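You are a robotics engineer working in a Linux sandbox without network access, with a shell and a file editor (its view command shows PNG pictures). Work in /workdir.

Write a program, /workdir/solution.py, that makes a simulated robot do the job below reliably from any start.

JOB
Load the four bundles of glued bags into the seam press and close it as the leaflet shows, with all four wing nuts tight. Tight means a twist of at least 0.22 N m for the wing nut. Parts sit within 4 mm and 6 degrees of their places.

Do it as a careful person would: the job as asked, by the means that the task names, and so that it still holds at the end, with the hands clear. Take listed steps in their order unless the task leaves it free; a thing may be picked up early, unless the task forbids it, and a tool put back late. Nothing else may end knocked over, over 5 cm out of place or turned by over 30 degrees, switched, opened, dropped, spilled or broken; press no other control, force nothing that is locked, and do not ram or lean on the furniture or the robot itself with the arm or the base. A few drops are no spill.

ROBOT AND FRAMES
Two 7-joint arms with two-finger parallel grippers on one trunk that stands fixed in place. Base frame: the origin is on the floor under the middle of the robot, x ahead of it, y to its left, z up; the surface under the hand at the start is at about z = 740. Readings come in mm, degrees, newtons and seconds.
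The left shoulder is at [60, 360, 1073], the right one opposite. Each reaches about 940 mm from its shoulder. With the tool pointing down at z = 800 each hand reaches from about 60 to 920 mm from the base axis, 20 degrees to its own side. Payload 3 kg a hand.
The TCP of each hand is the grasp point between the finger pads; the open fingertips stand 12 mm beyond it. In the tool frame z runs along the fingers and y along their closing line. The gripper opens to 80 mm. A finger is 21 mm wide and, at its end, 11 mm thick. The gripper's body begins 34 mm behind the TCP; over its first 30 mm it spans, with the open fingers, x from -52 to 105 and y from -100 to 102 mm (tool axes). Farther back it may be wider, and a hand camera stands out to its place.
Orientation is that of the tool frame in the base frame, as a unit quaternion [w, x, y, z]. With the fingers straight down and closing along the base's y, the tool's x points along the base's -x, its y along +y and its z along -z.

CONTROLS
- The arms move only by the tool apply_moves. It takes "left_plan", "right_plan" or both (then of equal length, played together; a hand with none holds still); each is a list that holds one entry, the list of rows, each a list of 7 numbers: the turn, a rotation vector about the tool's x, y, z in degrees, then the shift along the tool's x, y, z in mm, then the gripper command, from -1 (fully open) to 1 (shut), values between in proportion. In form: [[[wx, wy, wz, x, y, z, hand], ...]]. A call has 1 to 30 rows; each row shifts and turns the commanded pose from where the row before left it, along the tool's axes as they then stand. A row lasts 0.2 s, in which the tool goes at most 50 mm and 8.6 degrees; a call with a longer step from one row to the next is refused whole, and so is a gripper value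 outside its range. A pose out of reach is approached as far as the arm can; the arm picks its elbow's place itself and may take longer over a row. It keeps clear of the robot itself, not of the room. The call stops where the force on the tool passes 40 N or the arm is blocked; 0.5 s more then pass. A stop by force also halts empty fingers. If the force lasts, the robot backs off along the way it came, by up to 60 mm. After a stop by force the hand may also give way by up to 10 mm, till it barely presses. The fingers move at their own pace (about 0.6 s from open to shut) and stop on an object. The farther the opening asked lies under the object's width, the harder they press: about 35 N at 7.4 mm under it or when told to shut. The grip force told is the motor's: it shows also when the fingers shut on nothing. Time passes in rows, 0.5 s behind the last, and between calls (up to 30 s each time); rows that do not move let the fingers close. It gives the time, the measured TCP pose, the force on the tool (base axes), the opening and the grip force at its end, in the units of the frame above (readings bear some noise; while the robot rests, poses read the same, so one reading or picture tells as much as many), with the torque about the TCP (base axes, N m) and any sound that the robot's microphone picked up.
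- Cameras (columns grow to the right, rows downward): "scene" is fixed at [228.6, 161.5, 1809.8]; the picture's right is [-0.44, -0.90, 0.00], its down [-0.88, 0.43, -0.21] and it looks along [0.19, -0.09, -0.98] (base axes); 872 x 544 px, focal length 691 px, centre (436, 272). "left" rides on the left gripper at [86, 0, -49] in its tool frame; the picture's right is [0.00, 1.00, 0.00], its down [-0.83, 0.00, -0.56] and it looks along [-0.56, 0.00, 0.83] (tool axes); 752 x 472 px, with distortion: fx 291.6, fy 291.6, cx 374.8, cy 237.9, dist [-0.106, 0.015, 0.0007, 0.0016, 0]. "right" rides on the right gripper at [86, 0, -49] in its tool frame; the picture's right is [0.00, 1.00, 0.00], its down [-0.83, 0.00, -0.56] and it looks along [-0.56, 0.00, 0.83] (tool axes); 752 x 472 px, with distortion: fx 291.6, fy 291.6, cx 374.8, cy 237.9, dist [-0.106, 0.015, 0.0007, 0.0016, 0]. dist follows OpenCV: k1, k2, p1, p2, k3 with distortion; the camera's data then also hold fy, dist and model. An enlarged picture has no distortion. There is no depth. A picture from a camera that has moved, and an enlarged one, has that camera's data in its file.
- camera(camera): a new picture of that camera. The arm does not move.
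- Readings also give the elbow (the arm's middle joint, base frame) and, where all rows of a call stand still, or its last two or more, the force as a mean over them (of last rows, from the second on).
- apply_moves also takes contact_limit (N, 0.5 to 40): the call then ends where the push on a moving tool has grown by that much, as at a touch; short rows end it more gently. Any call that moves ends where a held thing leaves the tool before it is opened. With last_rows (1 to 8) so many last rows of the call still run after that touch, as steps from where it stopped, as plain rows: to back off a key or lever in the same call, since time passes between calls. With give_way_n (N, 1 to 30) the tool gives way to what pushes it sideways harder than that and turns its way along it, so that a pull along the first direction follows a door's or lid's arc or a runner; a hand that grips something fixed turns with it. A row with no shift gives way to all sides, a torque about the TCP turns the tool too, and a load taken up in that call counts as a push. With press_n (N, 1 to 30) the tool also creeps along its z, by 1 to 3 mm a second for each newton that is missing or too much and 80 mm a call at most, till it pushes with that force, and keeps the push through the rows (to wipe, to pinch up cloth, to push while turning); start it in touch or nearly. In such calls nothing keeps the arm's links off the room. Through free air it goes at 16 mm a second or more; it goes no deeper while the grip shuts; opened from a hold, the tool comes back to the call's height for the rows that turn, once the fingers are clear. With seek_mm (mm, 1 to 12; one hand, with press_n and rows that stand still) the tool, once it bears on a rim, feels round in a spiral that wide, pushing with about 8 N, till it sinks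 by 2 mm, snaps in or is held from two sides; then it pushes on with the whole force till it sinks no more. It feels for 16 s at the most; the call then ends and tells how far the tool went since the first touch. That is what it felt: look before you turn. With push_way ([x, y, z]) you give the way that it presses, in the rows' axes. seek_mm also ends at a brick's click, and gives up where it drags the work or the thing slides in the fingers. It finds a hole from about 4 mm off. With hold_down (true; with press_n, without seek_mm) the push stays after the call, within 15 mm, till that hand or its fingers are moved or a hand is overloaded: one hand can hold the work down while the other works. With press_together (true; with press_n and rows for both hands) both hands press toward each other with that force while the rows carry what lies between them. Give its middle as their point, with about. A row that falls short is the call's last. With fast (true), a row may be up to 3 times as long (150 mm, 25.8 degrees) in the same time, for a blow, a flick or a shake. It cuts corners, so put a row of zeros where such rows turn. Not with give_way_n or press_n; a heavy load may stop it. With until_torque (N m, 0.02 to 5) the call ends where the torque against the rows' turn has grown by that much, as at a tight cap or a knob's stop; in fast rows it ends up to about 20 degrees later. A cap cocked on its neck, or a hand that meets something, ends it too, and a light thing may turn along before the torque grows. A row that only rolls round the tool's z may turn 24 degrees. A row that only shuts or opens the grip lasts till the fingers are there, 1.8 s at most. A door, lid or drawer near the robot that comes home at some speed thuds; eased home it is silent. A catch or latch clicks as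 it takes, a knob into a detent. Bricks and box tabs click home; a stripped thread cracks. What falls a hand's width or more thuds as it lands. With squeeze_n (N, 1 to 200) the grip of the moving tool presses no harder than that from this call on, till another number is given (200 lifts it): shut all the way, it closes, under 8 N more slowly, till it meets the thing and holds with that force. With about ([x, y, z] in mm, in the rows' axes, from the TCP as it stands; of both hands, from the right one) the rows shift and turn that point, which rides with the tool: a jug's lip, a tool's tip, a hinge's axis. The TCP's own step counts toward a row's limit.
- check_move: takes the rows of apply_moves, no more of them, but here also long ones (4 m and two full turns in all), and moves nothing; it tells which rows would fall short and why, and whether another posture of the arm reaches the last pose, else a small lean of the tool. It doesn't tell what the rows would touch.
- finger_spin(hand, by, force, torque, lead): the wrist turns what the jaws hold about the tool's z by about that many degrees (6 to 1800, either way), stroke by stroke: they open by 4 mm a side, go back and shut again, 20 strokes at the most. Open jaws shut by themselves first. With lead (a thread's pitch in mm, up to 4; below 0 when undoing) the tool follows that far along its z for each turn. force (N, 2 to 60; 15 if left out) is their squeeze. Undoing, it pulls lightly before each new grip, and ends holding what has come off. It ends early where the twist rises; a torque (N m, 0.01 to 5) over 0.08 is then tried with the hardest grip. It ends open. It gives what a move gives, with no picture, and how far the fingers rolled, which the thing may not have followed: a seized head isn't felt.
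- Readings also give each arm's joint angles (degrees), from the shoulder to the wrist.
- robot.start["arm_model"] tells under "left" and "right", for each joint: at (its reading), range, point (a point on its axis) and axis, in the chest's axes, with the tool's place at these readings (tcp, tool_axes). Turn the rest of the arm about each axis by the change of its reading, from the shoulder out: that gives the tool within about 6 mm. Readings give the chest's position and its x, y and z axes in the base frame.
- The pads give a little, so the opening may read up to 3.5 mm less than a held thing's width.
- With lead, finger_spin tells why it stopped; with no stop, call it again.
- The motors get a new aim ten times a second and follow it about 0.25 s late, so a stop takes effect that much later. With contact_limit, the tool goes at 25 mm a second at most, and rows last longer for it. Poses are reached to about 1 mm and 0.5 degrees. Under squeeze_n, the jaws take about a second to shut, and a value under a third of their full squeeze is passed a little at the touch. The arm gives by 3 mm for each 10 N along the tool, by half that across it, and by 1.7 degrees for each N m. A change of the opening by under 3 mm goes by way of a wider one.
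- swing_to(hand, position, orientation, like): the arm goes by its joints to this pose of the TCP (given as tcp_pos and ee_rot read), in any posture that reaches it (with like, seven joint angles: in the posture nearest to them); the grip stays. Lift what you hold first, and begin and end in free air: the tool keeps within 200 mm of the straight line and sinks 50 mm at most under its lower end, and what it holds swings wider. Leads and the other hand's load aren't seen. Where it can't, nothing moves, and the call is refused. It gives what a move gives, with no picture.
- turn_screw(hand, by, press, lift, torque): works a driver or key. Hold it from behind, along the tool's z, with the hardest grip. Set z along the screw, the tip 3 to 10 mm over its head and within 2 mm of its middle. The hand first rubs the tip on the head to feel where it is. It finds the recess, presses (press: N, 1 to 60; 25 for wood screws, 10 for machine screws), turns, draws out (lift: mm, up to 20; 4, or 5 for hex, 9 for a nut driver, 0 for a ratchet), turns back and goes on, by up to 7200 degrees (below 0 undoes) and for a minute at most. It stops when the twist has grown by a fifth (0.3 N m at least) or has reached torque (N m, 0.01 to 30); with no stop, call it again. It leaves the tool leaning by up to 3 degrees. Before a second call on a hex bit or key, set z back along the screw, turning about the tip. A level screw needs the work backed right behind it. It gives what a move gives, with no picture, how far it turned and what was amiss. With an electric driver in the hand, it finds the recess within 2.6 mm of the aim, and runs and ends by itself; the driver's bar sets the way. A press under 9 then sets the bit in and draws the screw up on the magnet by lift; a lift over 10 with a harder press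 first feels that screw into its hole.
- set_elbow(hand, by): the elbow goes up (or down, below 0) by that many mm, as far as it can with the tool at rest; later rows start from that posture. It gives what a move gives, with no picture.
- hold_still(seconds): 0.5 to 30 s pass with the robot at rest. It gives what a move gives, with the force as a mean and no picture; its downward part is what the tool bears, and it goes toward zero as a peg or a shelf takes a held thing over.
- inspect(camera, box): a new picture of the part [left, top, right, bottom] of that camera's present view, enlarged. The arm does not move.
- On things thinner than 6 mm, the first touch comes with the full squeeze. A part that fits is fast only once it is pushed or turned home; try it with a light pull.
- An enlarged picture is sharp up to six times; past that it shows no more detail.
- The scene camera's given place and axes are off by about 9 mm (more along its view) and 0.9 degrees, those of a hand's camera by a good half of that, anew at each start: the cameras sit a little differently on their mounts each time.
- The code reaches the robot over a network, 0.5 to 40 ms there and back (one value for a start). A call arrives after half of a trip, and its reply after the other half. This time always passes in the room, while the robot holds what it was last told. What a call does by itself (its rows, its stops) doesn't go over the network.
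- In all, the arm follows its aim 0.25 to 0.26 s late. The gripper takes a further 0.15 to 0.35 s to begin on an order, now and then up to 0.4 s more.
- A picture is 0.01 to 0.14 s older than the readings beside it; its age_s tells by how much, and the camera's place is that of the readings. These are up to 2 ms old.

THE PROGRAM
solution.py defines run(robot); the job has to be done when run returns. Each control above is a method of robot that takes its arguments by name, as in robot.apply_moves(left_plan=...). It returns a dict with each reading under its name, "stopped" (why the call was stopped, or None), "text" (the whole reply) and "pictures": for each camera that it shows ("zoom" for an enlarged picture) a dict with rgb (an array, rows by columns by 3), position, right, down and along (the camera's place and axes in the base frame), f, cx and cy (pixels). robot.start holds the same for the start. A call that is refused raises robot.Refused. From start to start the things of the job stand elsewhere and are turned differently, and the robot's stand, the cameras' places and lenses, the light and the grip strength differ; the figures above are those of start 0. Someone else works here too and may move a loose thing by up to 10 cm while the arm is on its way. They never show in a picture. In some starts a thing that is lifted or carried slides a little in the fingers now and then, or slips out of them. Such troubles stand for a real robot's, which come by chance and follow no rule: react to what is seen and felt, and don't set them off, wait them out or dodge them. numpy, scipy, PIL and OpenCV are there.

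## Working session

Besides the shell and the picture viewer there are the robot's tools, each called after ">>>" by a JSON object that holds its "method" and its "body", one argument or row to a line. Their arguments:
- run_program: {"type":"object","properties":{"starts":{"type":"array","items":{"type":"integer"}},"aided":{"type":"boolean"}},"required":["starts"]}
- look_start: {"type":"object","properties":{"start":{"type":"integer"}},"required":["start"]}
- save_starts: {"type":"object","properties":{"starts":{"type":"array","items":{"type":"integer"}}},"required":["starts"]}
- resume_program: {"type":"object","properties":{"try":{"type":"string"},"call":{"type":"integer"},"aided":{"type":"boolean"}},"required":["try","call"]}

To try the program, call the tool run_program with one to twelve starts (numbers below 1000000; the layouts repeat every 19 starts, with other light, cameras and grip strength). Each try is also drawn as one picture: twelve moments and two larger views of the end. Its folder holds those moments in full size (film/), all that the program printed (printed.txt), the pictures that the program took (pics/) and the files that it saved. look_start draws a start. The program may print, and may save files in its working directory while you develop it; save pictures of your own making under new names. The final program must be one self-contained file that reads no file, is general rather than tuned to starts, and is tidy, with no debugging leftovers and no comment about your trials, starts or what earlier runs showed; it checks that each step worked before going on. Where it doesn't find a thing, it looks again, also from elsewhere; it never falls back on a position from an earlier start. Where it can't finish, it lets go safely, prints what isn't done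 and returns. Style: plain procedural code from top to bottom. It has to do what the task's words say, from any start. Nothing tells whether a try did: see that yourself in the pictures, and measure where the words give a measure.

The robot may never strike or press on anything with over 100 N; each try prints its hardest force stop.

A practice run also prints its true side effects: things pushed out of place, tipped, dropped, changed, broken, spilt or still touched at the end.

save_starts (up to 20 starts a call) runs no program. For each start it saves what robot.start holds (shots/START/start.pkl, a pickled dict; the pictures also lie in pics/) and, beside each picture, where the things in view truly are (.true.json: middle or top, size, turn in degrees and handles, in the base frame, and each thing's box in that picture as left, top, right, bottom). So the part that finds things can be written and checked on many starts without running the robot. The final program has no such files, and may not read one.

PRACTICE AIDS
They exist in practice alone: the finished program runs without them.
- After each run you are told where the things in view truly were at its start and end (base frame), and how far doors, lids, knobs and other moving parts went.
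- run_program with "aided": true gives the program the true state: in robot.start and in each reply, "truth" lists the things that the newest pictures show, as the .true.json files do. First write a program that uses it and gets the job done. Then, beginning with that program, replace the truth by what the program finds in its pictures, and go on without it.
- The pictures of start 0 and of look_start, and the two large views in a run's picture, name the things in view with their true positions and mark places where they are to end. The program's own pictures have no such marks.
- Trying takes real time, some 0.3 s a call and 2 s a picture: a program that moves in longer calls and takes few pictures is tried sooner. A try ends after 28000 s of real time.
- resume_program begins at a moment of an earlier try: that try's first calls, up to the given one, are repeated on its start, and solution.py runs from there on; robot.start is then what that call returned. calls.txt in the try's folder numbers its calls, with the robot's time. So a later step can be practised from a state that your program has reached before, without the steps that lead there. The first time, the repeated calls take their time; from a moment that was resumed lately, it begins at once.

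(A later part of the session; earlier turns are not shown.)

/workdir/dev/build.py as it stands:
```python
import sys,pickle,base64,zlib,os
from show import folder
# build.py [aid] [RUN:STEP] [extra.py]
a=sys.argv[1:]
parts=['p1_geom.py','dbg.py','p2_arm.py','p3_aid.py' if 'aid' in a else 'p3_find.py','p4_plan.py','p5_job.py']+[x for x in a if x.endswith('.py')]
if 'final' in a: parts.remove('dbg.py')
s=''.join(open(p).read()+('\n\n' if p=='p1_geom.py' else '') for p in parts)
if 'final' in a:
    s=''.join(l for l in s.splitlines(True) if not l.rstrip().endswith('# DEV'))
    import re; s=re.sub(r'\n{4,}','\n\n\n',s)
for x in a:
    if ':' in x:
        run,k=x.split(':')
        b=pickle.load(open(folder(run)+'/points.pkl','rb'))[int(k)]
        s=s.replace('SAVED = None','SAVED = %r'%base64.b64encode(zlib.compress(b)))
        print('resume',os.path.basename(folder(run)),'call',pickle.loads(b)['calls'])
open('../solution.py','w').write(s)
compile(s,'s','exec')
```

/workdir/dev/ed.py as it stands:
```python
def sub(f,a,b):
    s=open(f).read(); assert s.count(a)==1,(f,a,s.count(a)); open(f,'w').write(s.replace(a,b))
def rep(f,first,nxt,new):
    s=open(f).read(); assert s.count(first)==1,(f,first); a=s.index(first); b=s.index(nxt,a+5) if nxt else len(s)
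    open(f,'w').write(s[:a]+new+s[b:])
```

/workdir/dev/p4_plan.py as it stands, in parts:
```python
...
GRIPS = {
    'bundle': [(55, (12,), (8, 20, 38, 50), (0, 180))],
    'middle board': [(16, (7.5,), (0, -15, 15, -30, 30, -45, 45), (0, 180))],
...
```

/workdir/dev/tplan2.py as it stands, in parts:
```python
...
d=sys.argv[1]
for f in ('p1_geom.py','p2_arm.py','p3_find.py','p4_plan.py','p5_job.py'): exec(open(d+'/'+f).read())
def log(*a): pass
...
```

```bash
cd /workdir/dev; export OMP_NUM_THREADS=1; python - <<E
from ed import *
sub('p4_plan.py',"(8, 20, 38, 50), (0, 180))]","(8, 20, 38, 50, 64), (0, 180))]")
E
python tplan2.py . 38 39 | cut -c1-400; cat p2_arm.py; sed -n 200,360p p1_geom.py
```

```text
38 0 ok 18 [clamp bar [513, 90]>[580, 100] t0] [washer [289, -91]>[540, -40] t0] [wing nut [269, 87]>[480, 260] t0] b b m [bundle [411, -185]>[380, -180] t0] b b t c c <washer to [636, 261]> w w w w w w w
# ---------------------------------------------------------------- arms and hand cameras

DOWN = np.diag([-1., 1, -1])
SIDE = {'left': 1, 'right': -1}
OTHER = {'left': 'right', 'right': 'left'}
MOUNT = frame((86, 0, -49), np.array([[0, -.8269, -.5624], [1, 0, 0], [0, -.5624, .8269]]))
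TIP = 12
state = {}


def order(control, **arguments):
    """Call one of the robot's controls and keep its readings."""
    reply = getattr(state['robot'], control)(**arguments)
    state['readings'].update(reply)
    state['calls'] = state.get('calls', 0) + 1  # DEV
    note_call(control, reply)  # DEV
    return reply


def reading(hand, name):
    return np.array(state['readings'][hand + '_' + name], float)


def tool(hand):
    return frame(reading(hand, 'tcp_pos'), Rotation.from_quat(np.roll(reading(hand, 'ee_rot'), -1)).as_matrix())


def tool_at(p, yaw, tilt=0.):
    return frame(p, turn('z', yaw) @ turn('y', tilt) @ DOWN)


def bearing(hand, p):
    return np.degrees(np.arctan2(p[1] - 360 * SIDE[hand], p[0] - 60))


def radius(hand, p):
    return np.hypot(p[1] - 360 * SIDE[hand], p[0] - 60)


def easy_yaw(hand, p):
    """The tool's yaw at which the wrist is in the middle of its range."""
    return bearing(hand, p) - 45 * SIDE[hand]


def tool_yaw(hand, T):
    return nearest(np.degrees(np.arctan2(-T[0, 1], T[1, 1])), easy_yaw(hand, T[:3, 3]))


def wrist(hand, G):
    return tool_yaw(hand, G) - easy_yaw(hand, G[:3, 3])


def play(hand, rows, **options):
    """Run rows of (turn, shift) with the hand's present grip, till they end or the call is stopped."""
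    rows = [[float(v) for v in row] + [state['grip'][hand]] for row in rows]
    for first in range(0, len(rows), 30):
        reply = order('apply_moves', **{hand + '_plan': [rows[first:first + 30]]}, **options)
        if reply['stopped']:
            break
    return reply


def rows_to(hand, start, goal, pace):
    """Rows along a straight line, eased in and out, that turn the wrist the way that it can go."""
    yaws = [tool_yaw(hand, T) for T in (start, goal)]
    leans = [turn('z', -yaw) @ T[:3, :3] for yaw, T in zip(yaws, (start, goal))]
    lean = Rotation.from_matrix(leans[0].T @ leans[1]).as_rotvec(degrees=True)
    travel = goal[:3, 3] - start[:3, 3]
    size = max(np.linalg.norm(travel) / 45, (abs(yaws[1] - yaws[0]) + np.linalg.norm(lean)) / 8) / pace
    n = int(np.ceil(size)) + (2 if size > 1 else 0)
    weights = np.ones(max(n, 1))
    if n > 2:
        weights[[0, -1]] = .4
    rows, last = [], start
    for t in np.cumsum(weights) / weights.sum():
        here = frame(start[:3, 3] + t * travel,
                     turn('z', yaws[0] + t * (yaws[1] - yaws[0])) @ leans[0] @ twist(np.r_[0, 0, 0, t * lean])[:3, :3])
        rows.append(np.roll(untwist(inv(last) @ here), 3))
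        last = here
    return rows


def go(hand, *goals, pace=1., **options):
    """Move the tool through these poses and let it settle."""
    rows, start = [], tool(hand)
    for goal in goals:
        rows += rows_to(hand, start, goal, pace)
        start = goal
    return play(hand, rows + [np.zeros(6)] * 2, **options)


def glide(hand, *goals, pace=.3, limit=None, give_way=30):
    """A short move in the yielding mode, which is the exact one; tells whether the tool touched something."""
    options = {'contact_limit': limit} if limit else {}
    return bool(go(hand, *goals, pace=pace, give_way_n=give_way, **options)['stopped'])


def swing(hand, goal):
    """Move by the joints to a pose in free air, ending with the elbow straight up; failing that, in a straight line."""
    p = goal[:3, 3] - 207 * goal[:3, 2]
    out, high = radius(hand, p) - 88, p[2] - 1073
    d = np.clip(np.hypot(out, high), 210, 715)
    shoulder = 75.4 - np.degrees(np.arctan2(high, out) + np.arccos((327 ** 2 + d * d - 393 ** 2) / (654 * d)))
    elbow = 206.7 - np.degrees(np.arccos((327 ** 2 + 393 ** 2 - d * d) / (654 * 393)))
    like = [-SIDE[hand] * bearing(hand, p), shoulder, 0, elbow, 0, 180 - shoulder - elbow,
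            SIDE[hand] * (tool_yaw(hand, goal) - bearing(hand, p))]
    try:
        order('swing_to', hand=hand, position=goal[:3, 3].tolist(), like=[float(q) for q in like],
              orientation=np.roll(Rotation.from_matrix(goal[:3, :3]).as_quat(), 1).tolist())
    except state['robot'].Refused:
        log('    ! swing refused', hand, tool(hand)[:3, 3], goal[:3, 3])  # DEV
        go(hand, goal, pace=.7)
    order('hold_still', seconds=.5)


def open_to(hand, opening, **options):
    state['grip'][hand] = float(np.clip(1 - opening / 40, -1, 1))
    play(hand, [np.zeros(6)] * 2, **options)
    return float(reading(hand, 'opening'))


def look(hand, at=None, width=None):
    """A picture of the hand's camera, enlarged to about that width round a point if one is given."""
    T = tool(hand)
    if at is None:
        pic = order('camera', camera=hand)['pictures'][hand]
    else:
        lens = state['lens'][hand]
        point = put(inv(T @ state['mount'][hand]), [at])
        size = np.array(lens['rgb'].shape[1::-1])
        half = np.minimum(max(lens['f'] * width / max(point[0, 2], 1) / 2, size[0] / 12) * size / size[0], size / 2)
        centre = np.clip(pixels(lens, point)[0], half, size - half)
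        corners = [int(v) for v in np.r_[centre - half, centre + half]]
        pic = order('inspect', camera=hand, box=corners)['pictures']['zoom']
    pic = dict(pic, hand=hand, tool=T, camera=T @ state['mount'][hand], opening=float(reading(hand, 'opening')))
    keep(pic)  # DEV
    return pic


def aimed_at(point, distance, yaw, tilt=0., below=0.):
    """The tool's pose from which its camera sees a point, that many degrees under the picture's middle."""
    R = tool_at((0, 0, 0), yaw, tilt)[:3, :3]
    ray = R @ MOUNT[:3, :3] @ turn('x', -below)[:, 2]
    return frame(np.asarray(point) - distance * ray - R @ MOUNT[:3, 3], R)


def begin(robot):
    state.update(robot=robot, readings=dict(robot.start), mount={hand: MOUNT for hand in SIDE},
                 lens={hand: robot.start['pictures'].get(hand) for hand in SIDE},
                 grip={hand: -1. for hand in SIDE}, things=[], failed=[], refuted=[], started=False)


            slope = d @ s[1][:, :3].T + 1e-12
            t = (grow - s[1][:, 3] - points @ s[1][:, :3].T) / slope
            t0, t1 = np.where(slope < 0, t, -np.inf).max(1), np.where(slope > 0, t, np.inf).min(1)
        else:
            continue
        hit |= (t0 < t1) & (t1 > 0) & (t0 < 1)
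    return hit


@cache
def surface(name):
    """Points that cover a shape's upper side and mark the rim of its underside."""
    points = []
    for kind, *s in SHAPE[name]:
        if kind == 'box':
            x, y = np.meshgrid(*[np.linspace(s[0][i], s[1][i], int((s[1][i] - s[0][i]) / 5) + 2) for i in (0, 1)])
            points += [np.c_[x.ravel(), y.ravel(), np.full(x.size, s[1][2])], list(product(*zip(s[0], s[1])))]
        elif kind == 'rod':
            points += [ring_points(s[0] + [0, 0, z], s[1], 3)[0] for z in (0, s[2])]
        elif kind == 'plate':
            points += s[0]
    return np.vstack(points)


def on_table(pose):
    return abs(pose[2, 3] - TABLE) < 4.5 and lean_of(pose) < 2.5 and pose[2, 2] > 0


def obstacles(things, near, but=None, within=230):
    """Points on the things round a pose; if that is on the table, all that stands on the table is put at its height."""
    points = [np.empty((0, 3))]
    for name, pose in [(thing['name'], thing['pose']) for thing in things if thing is not but]:
        points.append(put(up(pose, (near[2, 3] - pose[2, 3]) * (on_table(near) and on_table(pose))), surface(name)))
    points = np.vstack(points)
    return points[np.linalg.norm(points[:, :2] - near[:2, 3], axis=1) < within]


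def finger_shape(opening):
    return [box(0, s * (opening / 2 + (inner + outer) / 2), z, 21, outer - inner, h) for s in (-1, 1)
            for inner, outer, z, h in ((0, 14, 0, 12), (0, 20, -10, 10), (6, 27, -34, 24))]


# ---------------------------------------------------------------- fitting shapes to pictures


def pixels(pic, points):
    """Where points, given in the camera's frame, show in its picture."""
    xy = points[:, :2] / np.maximum(points[:, 2:], 1.)
    if 'dist' in pic:
        k1, k2, p1, p2, k3 = pic['dist']
        x, y = xy.T
        r2 = np.minimum(x * x + y * y, 4.)
        k = 1 + r2 * (k1 + r2 * (k2 + r2 * k3))
        xy = np.c_[x * k + 2 * p1 * x * y + p2 * (r2 + 2 * x * x), y * k + p1 * (r2 + 2 * y * y) + 2 * p2 * x * y]
    return xy * [pic['f'], pic.get('fy', pic['f'])] + [pic['cx'], pic['cy']]


def sample(image, uv):
    uv = uv.astype(np.float32)
    return cv2.remap(image, uv[..., 0], uv[..., 1], cv2.INTER_CUBIC, borderMode=cv2.BORDER_REPLICATE)


def in_view(pic, points, margin=4):
    """Which points of the base frame lie inside the picture and are not behind a finger."""
    uv = pixels(pic, put(inv(pic['camera']), points))
    inside = (uv > margin).all(1) & (uv < np.array(pic['rgb'].shape[1::-1]) - 1 - margin).all(1)
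    T = inv(pic['tool'])
    return inside & ~hidden(put(T, points), put(T, pic['camera'][:3, 3]), finger_shape(pic['opening']), .6)


def soft(pic):
    if 'soft' not in pic:
        pic['soft'] = cv2.GaussianBlur(np.log(pic['rgb'].astype(np.float32) + 40), (0, 0), .8)
    return pic['soft']


def edge_peaks(pic, uv, normal, span):
    """Offsets and strengths of the colour edges along each normal, in half-pixel steps."""
    s = np.arange(-np.ceil(span) - 1.5, np.ceil(span) + 1.6, .5)
    across = uv[:, None] + s[None, :, None] * normal[:, None]
    along = (normal[:, ::-1] * [1, -1])[:, None]
    profile = sum(sample(soft(pic), across + k * along) for k in (-1.5, 0, 1.5)) / 3
    slope = np.linalg.norm(profile[:, 2:] - profile[:, :-2], axis=2)
    a, b, c = slope[:, :-2], slope[:, 1:-1], slope[:, 2:]
    peak = (b > a) & (b >= c) & (b > .015)
    offset = s[2:-2] + .25 * (a - c) / np.minimum(a - 2 * b + c, -1e-6)
    return np.where(peak, offset, 0), np.where(peak, b, 0)


def best_shift(strength, J, sigma, full):
    """Random search for the change of pose that lays most outline points on edges; their strength counts up to full."""
    rng = np.random.default_rng(0)
    some = slice(None, None, 1 + len(J) // 300)
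    strength, J = np.minimum(strength[some], full).astype(np.float32) ** .5, J[some]
    n = strength.shape[1]
    tries = rng.normal(size=(3000, 6)) * sigma * .7
    for blur, spread in ((6, .25), (4, .12), (3, .06), (2, .03), (2, 0)):
        field = cv2.GaussianBlur(cv2.dilate(strength, np.ones((1, 3))), (4 * blur + 1, 1), blur / 1.5)
        field = np.pad(field, ((0, 0), (1, 1)))
        k = np.clip(np.rint(2 * tries @ J.T + (n + 1) / 2), 0, n + 1).astype(int)
        score = field[np.arange(len(J)), k].mean(1) * (1 - .005 * ((tries / sigma) ** 2).sum(1))
        best = tries[np.argsort(-score)[:30]]
        tries = np.vstack([best, np.repeat(best, 50, 0) + rng.normal(size=(1500, 6)) * sigma * spread])
    return best[0]


def fit(pic, shape, guess, sigma, others=(), full=.3):
    """Refine a pose on the picture's edges; sigma tells how unsure the guess is (shift, turn).

    Gives the pose and its quality: the share of the outline, not hidden by the other shapes, that lies on an edge.
    """
    sigma = np.array(sigma, float)
    prior = np.diag(sigma ** -2)
    to_camera, eye = inv(pic['camera']), pic['camera'][:3, 3]
    step = np.clip(4 * np.linalg.norm(eye - guess[:3, 3]) / pic['f'], .3, 2.5)
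    d = np.zeros(6)
    for tolerance in (None, 4, 2.5, 1.5):
        T = guess @ twist(d)
        points, along = outline(shape, put(inv(T), eye), step)
        seen = ~hidden(points, put(inv(T), eye), shape, -.2) & in_view(pic, put(T, points))
        for other, pose in others:
            seen &= ~hidden(put(inv(pose) @ T, points), put(inv(pose), eye), other, .6)
        if seen.sum() < 12:
            return guess, 0.
        points, along = points[seen], along[seen]
        uv = pixels(pic, put(to_camera @ T, points))
        tangent = pixels(pic, put(to_camera @ T, points + .1 * along)) - uv
        normal = tangent[:, ::-1] * [1, -1] / np.maximum(np.linalg.norm(tangent, axis=1), 1e-9)[:, None]
        J = np.stack([((pixels(pic, put(to_camera @ guess @ twist(d + e), points)) - uv) * normal).sum(1) / .02
                      for e in .02 * np.eye(6)], 1)
        if tolerance is None:
            span = np.clip(2 * np.percentile(np.linalg.norm(J * sigma, axis=1), 80), 5, 120)
            d = best_shift(edge_peaks(pic, uv, normal, span)[1], J, sigma, full)
            continue
        offset, strength = edge_peaks(pic, uv, normal, tolerance)
        x, rows = np.zeros(6), np.arange(len(points))
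        for tol in tolerance * np.array([1, .7, .5, .4]):
            miss = offset - (J @ x)[:, None]
            k = (np.sqrt(strength) * np.exp(-.5 * (miss / tol) ** 2)).argmax(1)
            doubt = (1 + (2 * miss[rows, k] / tol) ** 2) * (tol / 2 + 1)
            weight = np.minimum(strength[rows, k] / .1, 1) / doubt ** 2
            x = np.linalg.solve((J.T * weight) @ J + prior, (J.T * weight) @ offset[rows, k] - prior @ d)
        d = d + x
    good = (np.abs(offset[rows, k] - J @ x) < 1.2) & (strength[rows, k] > .025)
    pic.setdefault('marks', []).append((uv + normal * (J @ x)[:, None], good))  # DEV
    return guess @ twist(d), good.mean()


def fit_well(pic, shape, guess, sigma, others=()):
    """The same, searching wider and for fainter edges while part of the outline is left off its edges."""
    best = guess, -1
    for wider, full in ((1, .3), (2, .3), (1.5, .06)):
        if best[1] < .9:
            found = fit(pic, shape, guess, wider * np.array(sigma), others, full)
            best = found if found[1] > best[1] + .04 else best
    return best


def best_of(fits):
    return max(fits, key=lambda found: found[1])
```

```bash
cd /workdir/dev; cat p3_find.py
```

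```text
# ---------------------------------------------------------------- finding things

COUNT = {'bed': 1, 'leaflet': 1, 'top board': 1, 'middle board': 1, 'clamp bar': 2, 'bundle': 4,
         'wing nut': 4, 'washer': 4}
KIND = {**{name: name for name in COUNT}, 'bar on edge': 'clamp bar'}
SMALL = ('washer', 'wing nut')
BOARDS = ('bed', 'middle board', 'top board')
WIDE = ('leaflet', 'top board', 'middle board')
# How a part may lie after a fall: its turns about x and y.
TOPPLED = {'washer': [(90, 0), (25, 0)], 'wing nut': [(90, 18), (90, 0), (90, -18), (120, 0), (30, 0), (0, 30)]}
TILTED = list(product((-30, -15, 0, 15, 30), (-24, -12, 0, 12, 24)))
# Colour beside the table's, in logarithms: the least and the most of brightness, red over green and green over blue.
TINT = {'bed': [(-2, .02, -1), (2, 1, 1)], 'leaflet': [(-2, -1, -1), (2, 1, .1)],
        'top board': [(-2, -1, -1), (2, -.17, 1)], 'middle board': [(-2, -.03, -1), (2, .3, 1)],
        'bundle': [(.05, -1, -1), (2, 1, 1)], 'clamp bar': [(-2, -1, -1), (2, 1, -.02)],
        'wing nut': [(-2, -.12, .06), (2, .26, 2)], 'washer': [(-4, -.25, -1), (-.05, .05, .06)]}
# The area that is searched, the x beyond which the leaflet is looked for, and the places to look from.
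WORKTOP = np.array([[160., -520], [880, 640]])
BEHIND = 550
VIEWS = [('left', 560, 260, 1230), ('right', 560, -220, 1230), ('left', 470, 90, 1180), ('right', 440, -90, 1180),
         ('left', 640, 150, 1170), ('right', 640, -130, 1170)]


def bed():
    return state['things'][0]


def known():
    return [thing for thing in state['things'] if not thing['lost']]


def covers(but=None):
    return [(SHAPE[thing['name']], thing['pose']) for thing in known() if thing is not but]


def missing(name):
    return COUNT[KIND[name]] - sum(KIND[thing['name']] == KIND[name] for thing in known())


def shown(pic, name, pose, but=None):
    """The share of a thing in that pose that a picture can show."""
    points = put(pose, surface(name))
    seen = in_view(pic, points)
    for shape, other in covers(but):
        seen &= ~hidden(put(inv(other), points), put(inv(other), pic['camera'][:3, 3]), shape, -2)
    return seen.mean()


def grid(area, z, cell):
    x, y = np.meshgrid(*[np.arange(lo, hi, cell) for lo, hi in area.T], indexing='ij')
    return np.stack([x, y, np.full(x.shape, float(z))], 2)


def from_above(pic, image, points):
    """An image of the camera, laid out on a grid of points; and where the camera sees that grid."""
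    uv = pixels(pic, put(inv(pic['camera']), points.reshape(-1, 3))).reshape(*points.shape[:2], 2)
    few = points[::3, ::3]
    seen = in_view(pic, few.reshape(-1, 3)).reshape(few.shape[:2]).astype(np.uint8)
    return sample(image, uv), cv2.resize(seen, points.shape[1::-1], interpolation=cv2.INTER_NEAREST) > 0


def tints(rgb):
    return np.log(rgb + 10.) @ np.array([[0, 1, 0], [1, -1, 1], [0, 0, -1]])


def colour(pic, points):
    points = points[in_view(pic, points)]
    if not len(points):
        return np.full(3, np.nan)
    return tints(np.median(sample(pic['rgb'], pixels(pic, put(inv(pic['camera']), points))[None])[0], 0))


def has_colour(pic, name, pose):
    tint = colour(pic, put(pose, surface(name) * [.85, .85, 1])) - state['table colour']
    least, most = TINT[KIND[name]]
    return (tint > least).all() and (tint < most).all()


def peaks(score, apart_by, count):
    found = np.argwhere(score == cv2.dilate(score, np.ones((apart_by, apart_by))))
    return found[np.argsort(-score[tuple(found.T)].astype(float))[:count]]


def edge_maps(pic, points):
    """How clearly an edge runs in each of eight directions, if what the picture shows lies on that grid."""
    image, seen = from_above(pic, soft(pic), points)
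    gx, gy = cv2.Sobel(image, -1, 0, 1) / 8, cv2.Sobel(image, -1, 1, 0) / 8
    xx, xy, yy = [np.einsum('ijk,ijk->ij', a, b) for a, b in ((gx, gx), (gx, gy), (gy, gy))]
    across = [np.sqrt(np.abs(xx * np.sin(a) ** 2 - xy * np.sin(2 * a) + yy * np.cos(a) ** 2))
              for a in np.arange(8) * np.pi / 8]
    maps = [np.where(seen, np.maximum(across[k] - across[k - 4], 0) / (across[k] + .04), .2) for k in range(8)]
    return [(255 * cv2.GaussianBlur(m, (0, 0), .7)).astype(np.uint8) for m in maps]


def guesses(pic, area, cell, name, rests, count):
    """The likeliest poses of a thing in an area, by sliding and turning its outline over the picture's edges."""
    found, maps = [], {}
    margin = int(np.linalg.norm(surface(name), axis=1).max() / cell) + 2
    nx, ny = grid(area, 0, cell).shape[:2]
    for rest in rests:
        eye = put(inv(rest), [0, 0, 1e4])
        points, along = outline(SHAPE[name], eye, 1.5 * cell)
        seen = ~hidden(points, eye, SHAPE[name], -.2) & (np.abs(along @ rest[2, :3]) < .9)
        seen &= put(rest, points)[:, 2] < rest[2, 3] + 112
        some = slice(None, None, 1 + seen.sum() // 130)
        points, along = put(rest, points[seen][some]), along[seen][some] @ rest[:3, :3].T
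        heights = 2.5 * cell * np.rint(points[:, 2] / cell / 2.5)
        for z in set(heights) - set(maps):
            maps[z] = edge_maps(pic, grid(area + cell * margin * np.array([[-1], [1]]), z, cell))
        step = np.degrees(2 * cell / np.linalg.norm(points[:, :2], axis=1).max())
        best, best_yaw = np.zeros((nx, ny), np.uint16), np.zeros((nx, ny))
        first, last = (-20, 20) if name == 'leaflet' else (0, 360 if lean_of(rest) > 1 else 180)
        for yaw in np.arange(first, last, step):
            cells = np.rint(points @ turn('z', yaw).T / cell).astype(int) + margin
            ways = np.rint((np.degrees(np.arctan2(along[:, 1], along[:, 0])) + yaw) / 22.5).astype(int) % 8
            score = np.zeros((nx, ny), np.uint16)
            for (i, j, _), z, way in zip(cells, heights, ways):
                score += maps[z][way][i:i + nx, j:j + ny]
            best_yaw[score > best] = yaw
            best = np.maximum(best, score)
        found += [(best[i, j] / len(points), flat((*(area[0] + cell * np.array([i, j])), 0), best_yaw[i, j]) @ rest)
                  for i, j in peaks(best, 15, count)]
    return [pose for _, pose in sorted(found, key=lambda pair: -pair[0])[:count]]


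def resting(name, z, about_x=0., about_y=0.):
    """The pose of a thing, leaning so, that has its middle over the origin and its lowest point at that height."""
    R = turn('y', about_y) @ turn('x', about_x)
    points = surface(name) @ R.T
    return frame(np.r_[-(points.max(0) + points.min(0))[:2] / 2, z - points[:, 2].min()], R)


def middle(name, pose):
    return put(pose, (surface(name).min(0) + surface(name).max(0)) / 2)


def blobs(pic, area, name, count):
    """Where a picture shows spots of a small part's size and colour: their places on the table or on other things."""
    points = grid(area, TABLE + 10, 1.5)
    image, seen = from_above(pic, pic['rgb'], points)
    tint = tints(cv2.GaussianBlur(image, (0, 0), 1)) - state['table colour']
    light, red, yellow = np.moveaxis(tint, 2, 0).astype(np.float32)
    brass = yellow - 2 * np.abs(red - .08)
    black = -light / 2 - 2 * np.maximum(np.abs(red + .1) - .12, 0) - np.maximum(yellow, 0)
    like = cv2.GaussianBlur(np.clip(brass, 0, .6) if name == 'wing nut' else np.clip(black, -.2, .6), (0, 0), 3)
    padded, circle = np.pad(like, 17, 'edge'), np.rint(ring_points(np.full(3, 17), 17, 9)[0]).astype(int)
    rim = [padded[i:i + len(like), j:j + len(like.T)] for i, j, _ in circle]
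    bump = like - cv2.GaussianBlur(like, (0, 0), 8)
    score = np.where(seen & (bump == cv2.dilate(bump, np.ones((7, 7)))), like - np.sort(rim, 0)[-4], 0)
    tops, eye, found = obstacles(known(), pic['camera'], None, np.inf), pic['camera'][:3, 3], []
    for i, j in peaks(score, 15, count):
        ray = points[i, j] + np.arange(120, -1, -2)[:, None] * (eye - points[i, j]) / (eye[2] - TABLE - 10)
        under = cKDTree(tops[:, :2]).query_ball_point(ray[:, :2], 4)
        floor = np.array([tops[near, 2].max(initial=TABLE) for near in under])
        k = np.argmax(ray[:, 2] <= floor + 10.01)
        if score[i, j] > .05:
            found.append(np.r_[ray[k, :2], floor[k]])
    return found


def taken(name, pose):
    """Whether a thing in that pose would lie where a known thing is, or is only that thing seen again."""
    for thing in known():
        alike = KIND[thing['name']] == KIND[name] and name not in SMALL and not thing['loaded']
        in_line = apart(thing['pose'], pose) < 20 and abs(nearest(yaw_of(inv(thing['pose']) @ pose), 0, 180)) < 6
        if alike and in_line and not on_table(pose):
            return True
        solid = surface(thing['name'])
        inside = put(inv(thing['pose']) @ pose, surface(name) * [.8, .8, 0])
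        top = SHAPE[thing['name']][0][2][2] if thing['name'] not in SMALL else solid[:, 2].max()
        if ((inside > np.r_[solid.min(0)[:2], -300]) & (inside < np.r_[solid.max(0)[:2], top - 3])).all(1).mean() > .2:
            return True
    return False


def best_fit(pic, name, poses, sigma):
    fits = [fit(pic, SHAPE[name], pose, sigma, covers()) for pose in poses]
    log('    spot', name, [round(float(q), 2) for _, q in fits], max(fits, key=lambda pair: pair[1])[0][:3, 3], lean_of(max(fits, key=lambda pair: pair[1])[0]))  # DEV
    return best_of(fits)


def around(point, distance):
    return point[:2] + distance * np.array([[-1.], [1]])


def enlarged(pic, name, pose):
    return look(pic['hand'], middle(name, pose), 170 if name in SMALL else 3 * np.ptp(surface(name)[:, :2]))


def believable(pic, name, pose, quality):
    """Whether a fit is a thing of that kind; it takes more where a closer look has shown none before."""
    refuted = any(apart(pose, old) < 15 and not on_table(pose) for old in state['refuted'])
    least = .88 if refuted or name == 'bar on edge' else .68 if name in SMALL else .85 if name == 'leaflet' else .78
    return quality > least and shown(pic, name, pose) > .6 and has_colour(pic, name, pose) and not taken(name, pose)


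def note(name, pose):
    """Enter a thing that was found, in the place of the nearest lost one of its kind."""
    lost = [thing for thing in state['things'] if KIND[thing['name']] == KIND[name] and thing['lost']]
    if not lost:
        lost = [dict(name=name, pose=pose, loaded=name == 'bed')]
        state['things'] += lost
    min(lost, key=lambda thing: apart(thing['pose'], pose)).update(
        name=name, pose=pose if name == 'leaflet' else lying(pose), lost=False)


def spot_small(pic, area, name):
    """Likely poses of washers or nuts in a picture, each fitted in an enlarged one."""
    tries = missing(name) + 3
    for point in blobs(pic, area, name, 12):
        upright = shifted(resting(name, 0), point)
        if tries and not taken(name, upright):
            tries -= 1
            zoom = enlarged(pic, name, upright)
            poses = guesses(zoom, around(point, 14), .6, name, [resting(name, point[2])], 2)
            pose, quality = best_fit(zoom, name, poses, [1, 1, 1.5, 1.5, 1.5, 1.5])
            if quality < .75 and state['started']:
                rests = [resting(name, point[2], *lean) for lean in TOPPLED[name]]
                poses = [pose] + guesses(zoom, around(point, 14), .6, name, rests, 5)
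                pose, quality = best_fit(zoom, name, poses, [1, 1, 1.5, 6, 6, 6])
            yield pose, quality


def spot_large(pic, area, name, fallen):
    """Likely poses of a larger thing that lies flat on the table or, if it has fallen, on other things."""
    tries = missing(name) + 2
    heights = TABLE + np.arange(0, 115 if fallen else 1, 14)
    rests = [frame((0, 0, z), turn('y', -60 * (name == 'leaflet'))) for z in heights]
    for pose in guesses(pic, area, 2.5, name, rests, 12 * len(rests)):
        if tries and not taken(name, pose) and has_colour(pic, name, pose):
            tries -= 1
            zoom = enlarged(pic, name, pose)
            pose, quality = best_fit(zoom, name, [pose], [3, 3, 4, 1, 1, 2])
            if fallen and quality < .85:
                rests = [resting(name, z, *lean) for z in heights for lean in TILTED]
                poses = [pose] + guesses(zoom, around(middle(name, pose), 40), 2.5, name, rests, 6)
                pose, quality = best_fit(zoom, name, poses, [3, 3, 6, 5, 4, 2])
            yield pose, quality


def spot(pic, name, doubtful, near=None, fallen=False):
    """Note the missing things of a kind that a picture shows; those not flat on the table go to the doubtful."""
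    points = grid(WORKTOP if near is None else around(near, 150), TABLE, 10).reshape(-1, 3)
    points = points[in_view(pic, points) & (points[:, 0] > (BEHIND if name == 'leaflet' else 0)), :2]
    if len(points) < 200 or not missing(name):
        return
    area = np.array([points.min(0), points.max(0)])
    for pose, quality in spot_small(pic, area, name) if name in SMALL else spot_large(pic, area, name, fallen):
        if believable(pic, name, pose, quality):
            if on_table(pose) or name in ('bed', 'leaflet'):
                note(name, pose)
            else:
                doubtful.append((quality, name, pose))
        if not missing(name):
            break


def lying(pose):
    return level(pose) if lean_of(pose) < 2.5 and pose[2, 2] > 0 else pose


def move_press(board, pose):
    """Move the press, with all that is in it, so that one of its boards has that pose."""
    change = level(pose) @ inv(board['pose'])
    change[2, 3] = np.clip(bed()['pose'][2, 3] + change[2, 3], TABLE - 3, TABLE + 3) - bed()['pose'][2, 3]
    for thing in state['things']:
        if thing['loaded']:
            thing['pose'] = level(change @ thing['pose'])


def rise(hand, z=TABLE + 210):
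    if tool(hand)[2, 3] < z - 10:
        go(hand, up(tool(hand), z - tool(hand)[2, 3]))


def park(hand, work=(0, 0)):
    """Take a hand aside, clear of where the other one is to work, to where its camera watches the press."""
    p = np.array([690 if work[0] < 480 and work[1] * SIDE[hand] > 130 else 560, 340 * SIDE[hand], 1230])
    x, y, _ = (bed()['pose'][:3, 3] if state['things'] else [0, 0, 0]) - p
    if np.linalg.norm(tool(hand)[:3, 3] - p) > 20:
        rise(hand)
        swing(hand, tool_at(p, np.degrees(np.arctan2(y, x))))


def overview(hand, *point):
    """A wide picture of the table from a point above it; the table's colour is taken from it."""
    if apart(tool(OTHER[hand]), frame(point)) < 420 or tool(OTHER[hand])[2, 3] < 1150:
        park(OTHER[hand])
    rise(hand)
    swing(hand, tool_at(point, 0, 20))
    pic = look(hand)
    state['table colour'] = colour(pic, grid(np.array([[260, -400], [760, 500]]), TABLE, 10).reshape(-1, 3))
    return pic


def is_board(thing):
    return thing['loaded'] and thing['name'] in BOARDS


def top_board():
    """The uppermost board that is in the press so far."""
    return max(filter(is_board, state['things']), key=lambda thing: thing['pose'][2, 3])


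def fit_press(pic, sigma, more=()):
    """The bed's pose in a picture, from the bed and the boards, bars and washers on it taken as one body.

    The middle board has some play on the studs, so it is left out as long as they stand free above it.
    """
    shape, others = [], list(more)
    left_out = ['bundle', 'wing nut'] + (['middle board'] if top_board()['name'] == 'middle board' else [])
    for thing in known():
        if thing['loaded'] and thing['name'] not in left_out:
            shape += placed(SHAPE[thing['name']], inv(bed()['pose']) @ thing['pose'])
        else:
            others.append((SHAPE[thing['name']], thing['pose']))
    pose, quality = fit_well(pic, shape, bed()['pose'], sigma, others)
    log('    press', pic['hand'], untwist(inv(bed()['pose']) @ pose), quality)  # DEV
    return pose, quality


def find_press(pic):
    """Find the press anew: where it was, else near there, else anywhere; tells whether the picture shows it."""
    old, board = bed()['pose'], top_board()
    rests = [frame((0, 0, board['pose'][2, 3]))]
    for area in (None, around(old[:3, 3], 130), WORKTOP):
        for pose in [old] if area is None else guesses(pic, area, 2.5, board['name'], rests, 3):
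            move_press(bed(), flat((*pose[:2, 3], old[2, 3]), nearest(yaw_of(pose), yaw_of(old), 180)))
            pose, quality = fit_press(look(pic['hand'], put(bed()['pose'], [0, 0, 50]), 420), [3, 3, 1.5, .3, .3, 1.5])
            move_press(bed(), pose if quality > .7 else old)
            if quality > .7:
                return True
    return False


def check_places(pics):
    """Measure the loose things anew; one that these pictures should show and don't is lost."""
    for thing in state['things']:
        name = thing['name']
        pic = max(pics[-1:] if name in WIDE else pics, key=lambda pic: round(shown(pic, name, thing['pose'], thing), 1))
        if not thing['loaded'] and name != 'leaflet' and shown(pic, name, thing['pose'], thing) > .75:
            thing['lost'] = True
            pose, quality = fit(pic, SHAPE[name], thing['pose'], [1.5, 1.5, 1, .3, .3, 1], covers())
            if quality < .8:
                zoom = enlarged(pic, name, thing['pose'])
                pose, quality = best_fit(zoom, name, [thing['pose']], [2, 2, 1.5, 1, 1, 2])
            if believable(pic, name, pose, quality) and on_table(pose) == on_table(thing['pose']):
                thing.update(pose=lying(pose), lost=False)


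def look_round(hand, thing, doubtful):
    """Look for a lost thing round the place where it was last, in any way that it may have fallen."""
    name, near = KIND[thing['name']], thing['pose'][:3, 3]
    pic = look(hand, near, 650)
    if name == 'clamp bar':
        spot(pic, 'bar on edge', doubtful, near)
    spot(pic, name, doubtful, near, fallen=True)


def survey():
    """Find the press and all loose things, from one place after the other till none is missing."""
    press_found, doubtful = False, []
    for k, (hand, x, y, z) in enumerate(VIEWS):
        wide = overview(hand, x, y, z)
        press_found = press_found or find_press(wide)
        pics = [look(hand, [near, y + 25 * SIDE[hand], TABLE], 760) for near in (x - 180, x + 100)] + [wide]
        check_places(pics)
        for _, name, pose in sorted(doubtful, key=lambda doubt: -doubt[0]):
            if missing(name) and not taken(name, pose) and shown(wide, name, pose) > .6:
                pose, quality = best_fit(enlarged(wide, name, pose), name, [pose], [3, 3, 3, 3, 3, 3])
                if believable(wide, name, pose, quality):
                    note(name, pose)
        for name in COUNT:
            for pic in pics[-1:] if name in WIDE else pics[:-1]:
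                spot(pic, name, doubtful)
        for thing in state['things']:
            if thing['lost'] and thing['name'] not in SMALL:
                look_round(hand, thing, doubtful)
        log('  survey', hand, {name: missing(name) for name in COUNT if missing(name)}, len(doubtful))  # DEV
        if k and press_found and not any(map(missing, COUNT)):
            break


def calibrate(hand):
    """Find how a hand's camera sits on its mount, from five views of the bed; tells whether they agree."""
    park(OTHER[hand])
    centre, views = put(bed()['pose'], [0, 0, 45]), []
    for yaw, tilt in ((0, 30), (-20, 0), (-85, 0), (-150, 0), (-75, 25)):
        swing(hand, aimed_at(centre, 330, yaw * SIDE[hand], tilt, -6))
        pic = look(hand, centre, 400)
        poses = [flat(pose[:3, 3], nearest(yaw_of(pose), yaw_of(bed()['pose']), 180))
                 for pose in [bed()['pose']] + guesses(pic, around(centre, 50), 2.5, 'bed', [frame((0, 0, TABLE))], 2)]
        pose, quality = best_of(fit(pic, SHAPE['bed'], pose, [6, 6, 8, .7, .7, 1.5]) for pose in poses)
        told = frame(pic['position'], np.array([pic['right'], pic['down'], pic['along']]).T)
        log('    cal', untwist(inv(bed()['pose']) @ pose), quality)  # DEV
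        if quality > .7:
            between = pic['tool'] @ twist(untwist(inv(pic['tool']) @ told @ inv(MOUNT)) / 2)
            views.append((between, inv(pic['camera']) @ pose))
    if len(views) < 4:
        return False

    def miss(x):
        errors = [untwist(inv(G) @ flat(x[6:9], x[9]) @ inv(C) @ inv(MOUNT @ twist(x[:6]))) for G, C in views]
        return np.r_[np.ravel(errors / np.array([.5, .5, .5, .1, .1, .1])), x[:3] / 4, x[3:6] / .5, x[8] - TABLE]

    start = np.r_[np.zeros(6), bed()['pose'][:3, 3], yaw_of(bed()['pose'])]
    x = least_squares(miss, start, loss='soft_l1', f_scale=2).x
    log('mount', hand, x, np.sqrt(np.mean(miss(x) ** 2)))  # DEV
    state['mount'][hand] = MOUNT @ twist(x[:6])
    move_press(bed(), flat(x[6:9], x[9]))
    return np.mean(miss(x) ** 2) < 16


def find_bed():
    """Look for the empty press bed from one place after the other; tells whether it was found."""
    state['things'] = []
    for view in 2 * VIEWS:
        if missing('bed'):
            spot(overview(*view), 'bed', [])
    return not missing('bed')


def get_ready():
    """Measure both cameras on the press bed, and find all the parts; tells whether that worked."""
    if state['things']: return True  # DEV
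    for hand in SIDE:
        rise(hand, TABLE + 330)
    if not any(find_bed() and all(map(calibrate, SIDE)) for _ in range(3)):
        return False
    survey()
    state['started'] = True
    state['table'] = cv2.convexHull(obstacles(state['things'], np.eye(4), None, np.inf)[:, :2].astype(np.float32))
    return True
```

```bash
cd /workdir/dev; export OMP_NUM_THREADS=1; (nohup python tplan2.py . 57 133 > plan_new1.txt 2>&1 &) ; sleep 560; wc -l plan_old0.txt plan_new1.txt; grep -c FAIL plan_old0.txt plan_new1.txt
```

```text
   50 plan_old0.txt
   38 plan_new1.txt
   88 total
plan_old0.txt:1
plan_new1.txt:1
```

```bash
cd /workdir/dev; grep FAIL plan_old0.txt plan_new1.txt | cut -c1-500; for f in plan_old0.txt plan_new0.txt plan_new1.txt; do head -50 $f | awk -F'>\\[' '{n+=NF-1} END {print FILENAME, n, NR}'; done; grep -c PUSH plan_*.txt; grep PUSH plan_new*.txt | cut -c1-400
```

```text
plan_old0.txt:38 0 FAIL 16 [washer [289, -91]>[540, -40] t0] [wing nut [269, 87]>[480, 260] t0] b [clamp bar [513, 90]>[560, -160] t0] b m NONE bundle
plan_new1.txt:89 13 FAIL 12 [clamp bar [479, 14]>[620, -60] t24] [washer [325, 127]>[320, 140] t0] b b m b b t c c <wing nut to [471, -118]> w w w w w w NONE wing nut
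- 143 50
- 143 50
- 110 39
plan_new0.txt:0
plan_new1.txt:0
plan_old0.txt:0
```

```bash
cd /workdir/dev; export OMP_NUM_THREADS=1; python t53.py 89 | cut -c1-400
```

```text
89 13 FAIL 16 [clamp bar [479, 14]>[620, -60] t24] [washer [325, 127]>[320, 140] t0] b b m b b t c c <wing nut to [471, -118]> w w w w w w NONE wing nut
bed [355.8 -49.5 740.1] 90.32252386587865
wing nut [ 471.  -118.1  740.2] -62
[ 471.  -118.1  740.2] any [[-2.8, 0.0, 0.0, 24.9, 45.0], [-3.1, 1.3, 0.0, 17.9, 45.0], [-5.0, 1.3, 0.0, 20.9, 45.0]] reach [[-2.8, 0.0, 0.0, 24.9, 45.0], [-3.1, 1.3, 0.0, 17.9, 45.0], [-5.0, 1.3, 0.0, 20.9, 45.0]]
  picks 0 0 push False
```

View /workdir/pics/a.png

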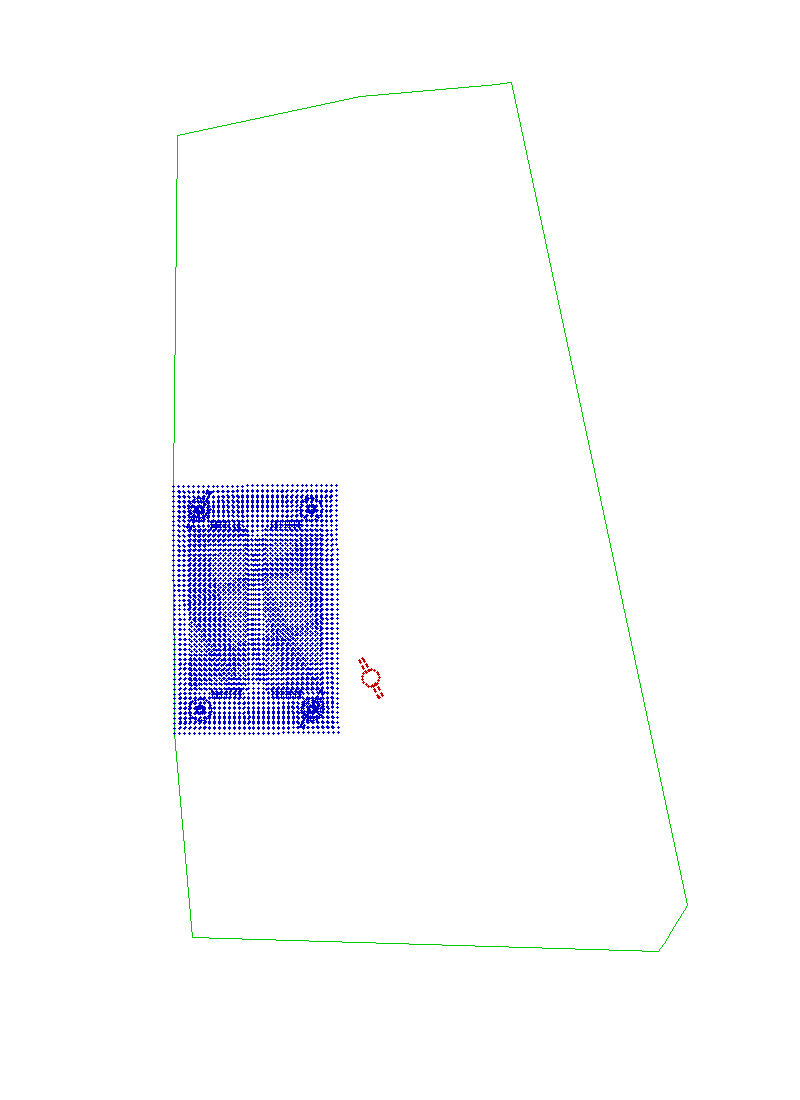

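```bash
cd /workdir/dev; pkill -f tplan2.py; grep FAIL plan_new1.txt | cut -c1-300; wc -l plan_new1.txt; mkdir -p old/051; cp p*.py old/051/; python build.py
```

```text
89 13 FAIL 12 [clamp bar [479, 14]>[620, -60] t24] [washer [325, 127]>[320, 140] t0] b b m b b t c c <wing nut to [471, -118]> w w w w w w NONE wing nut
42 plan_new1.txt
```

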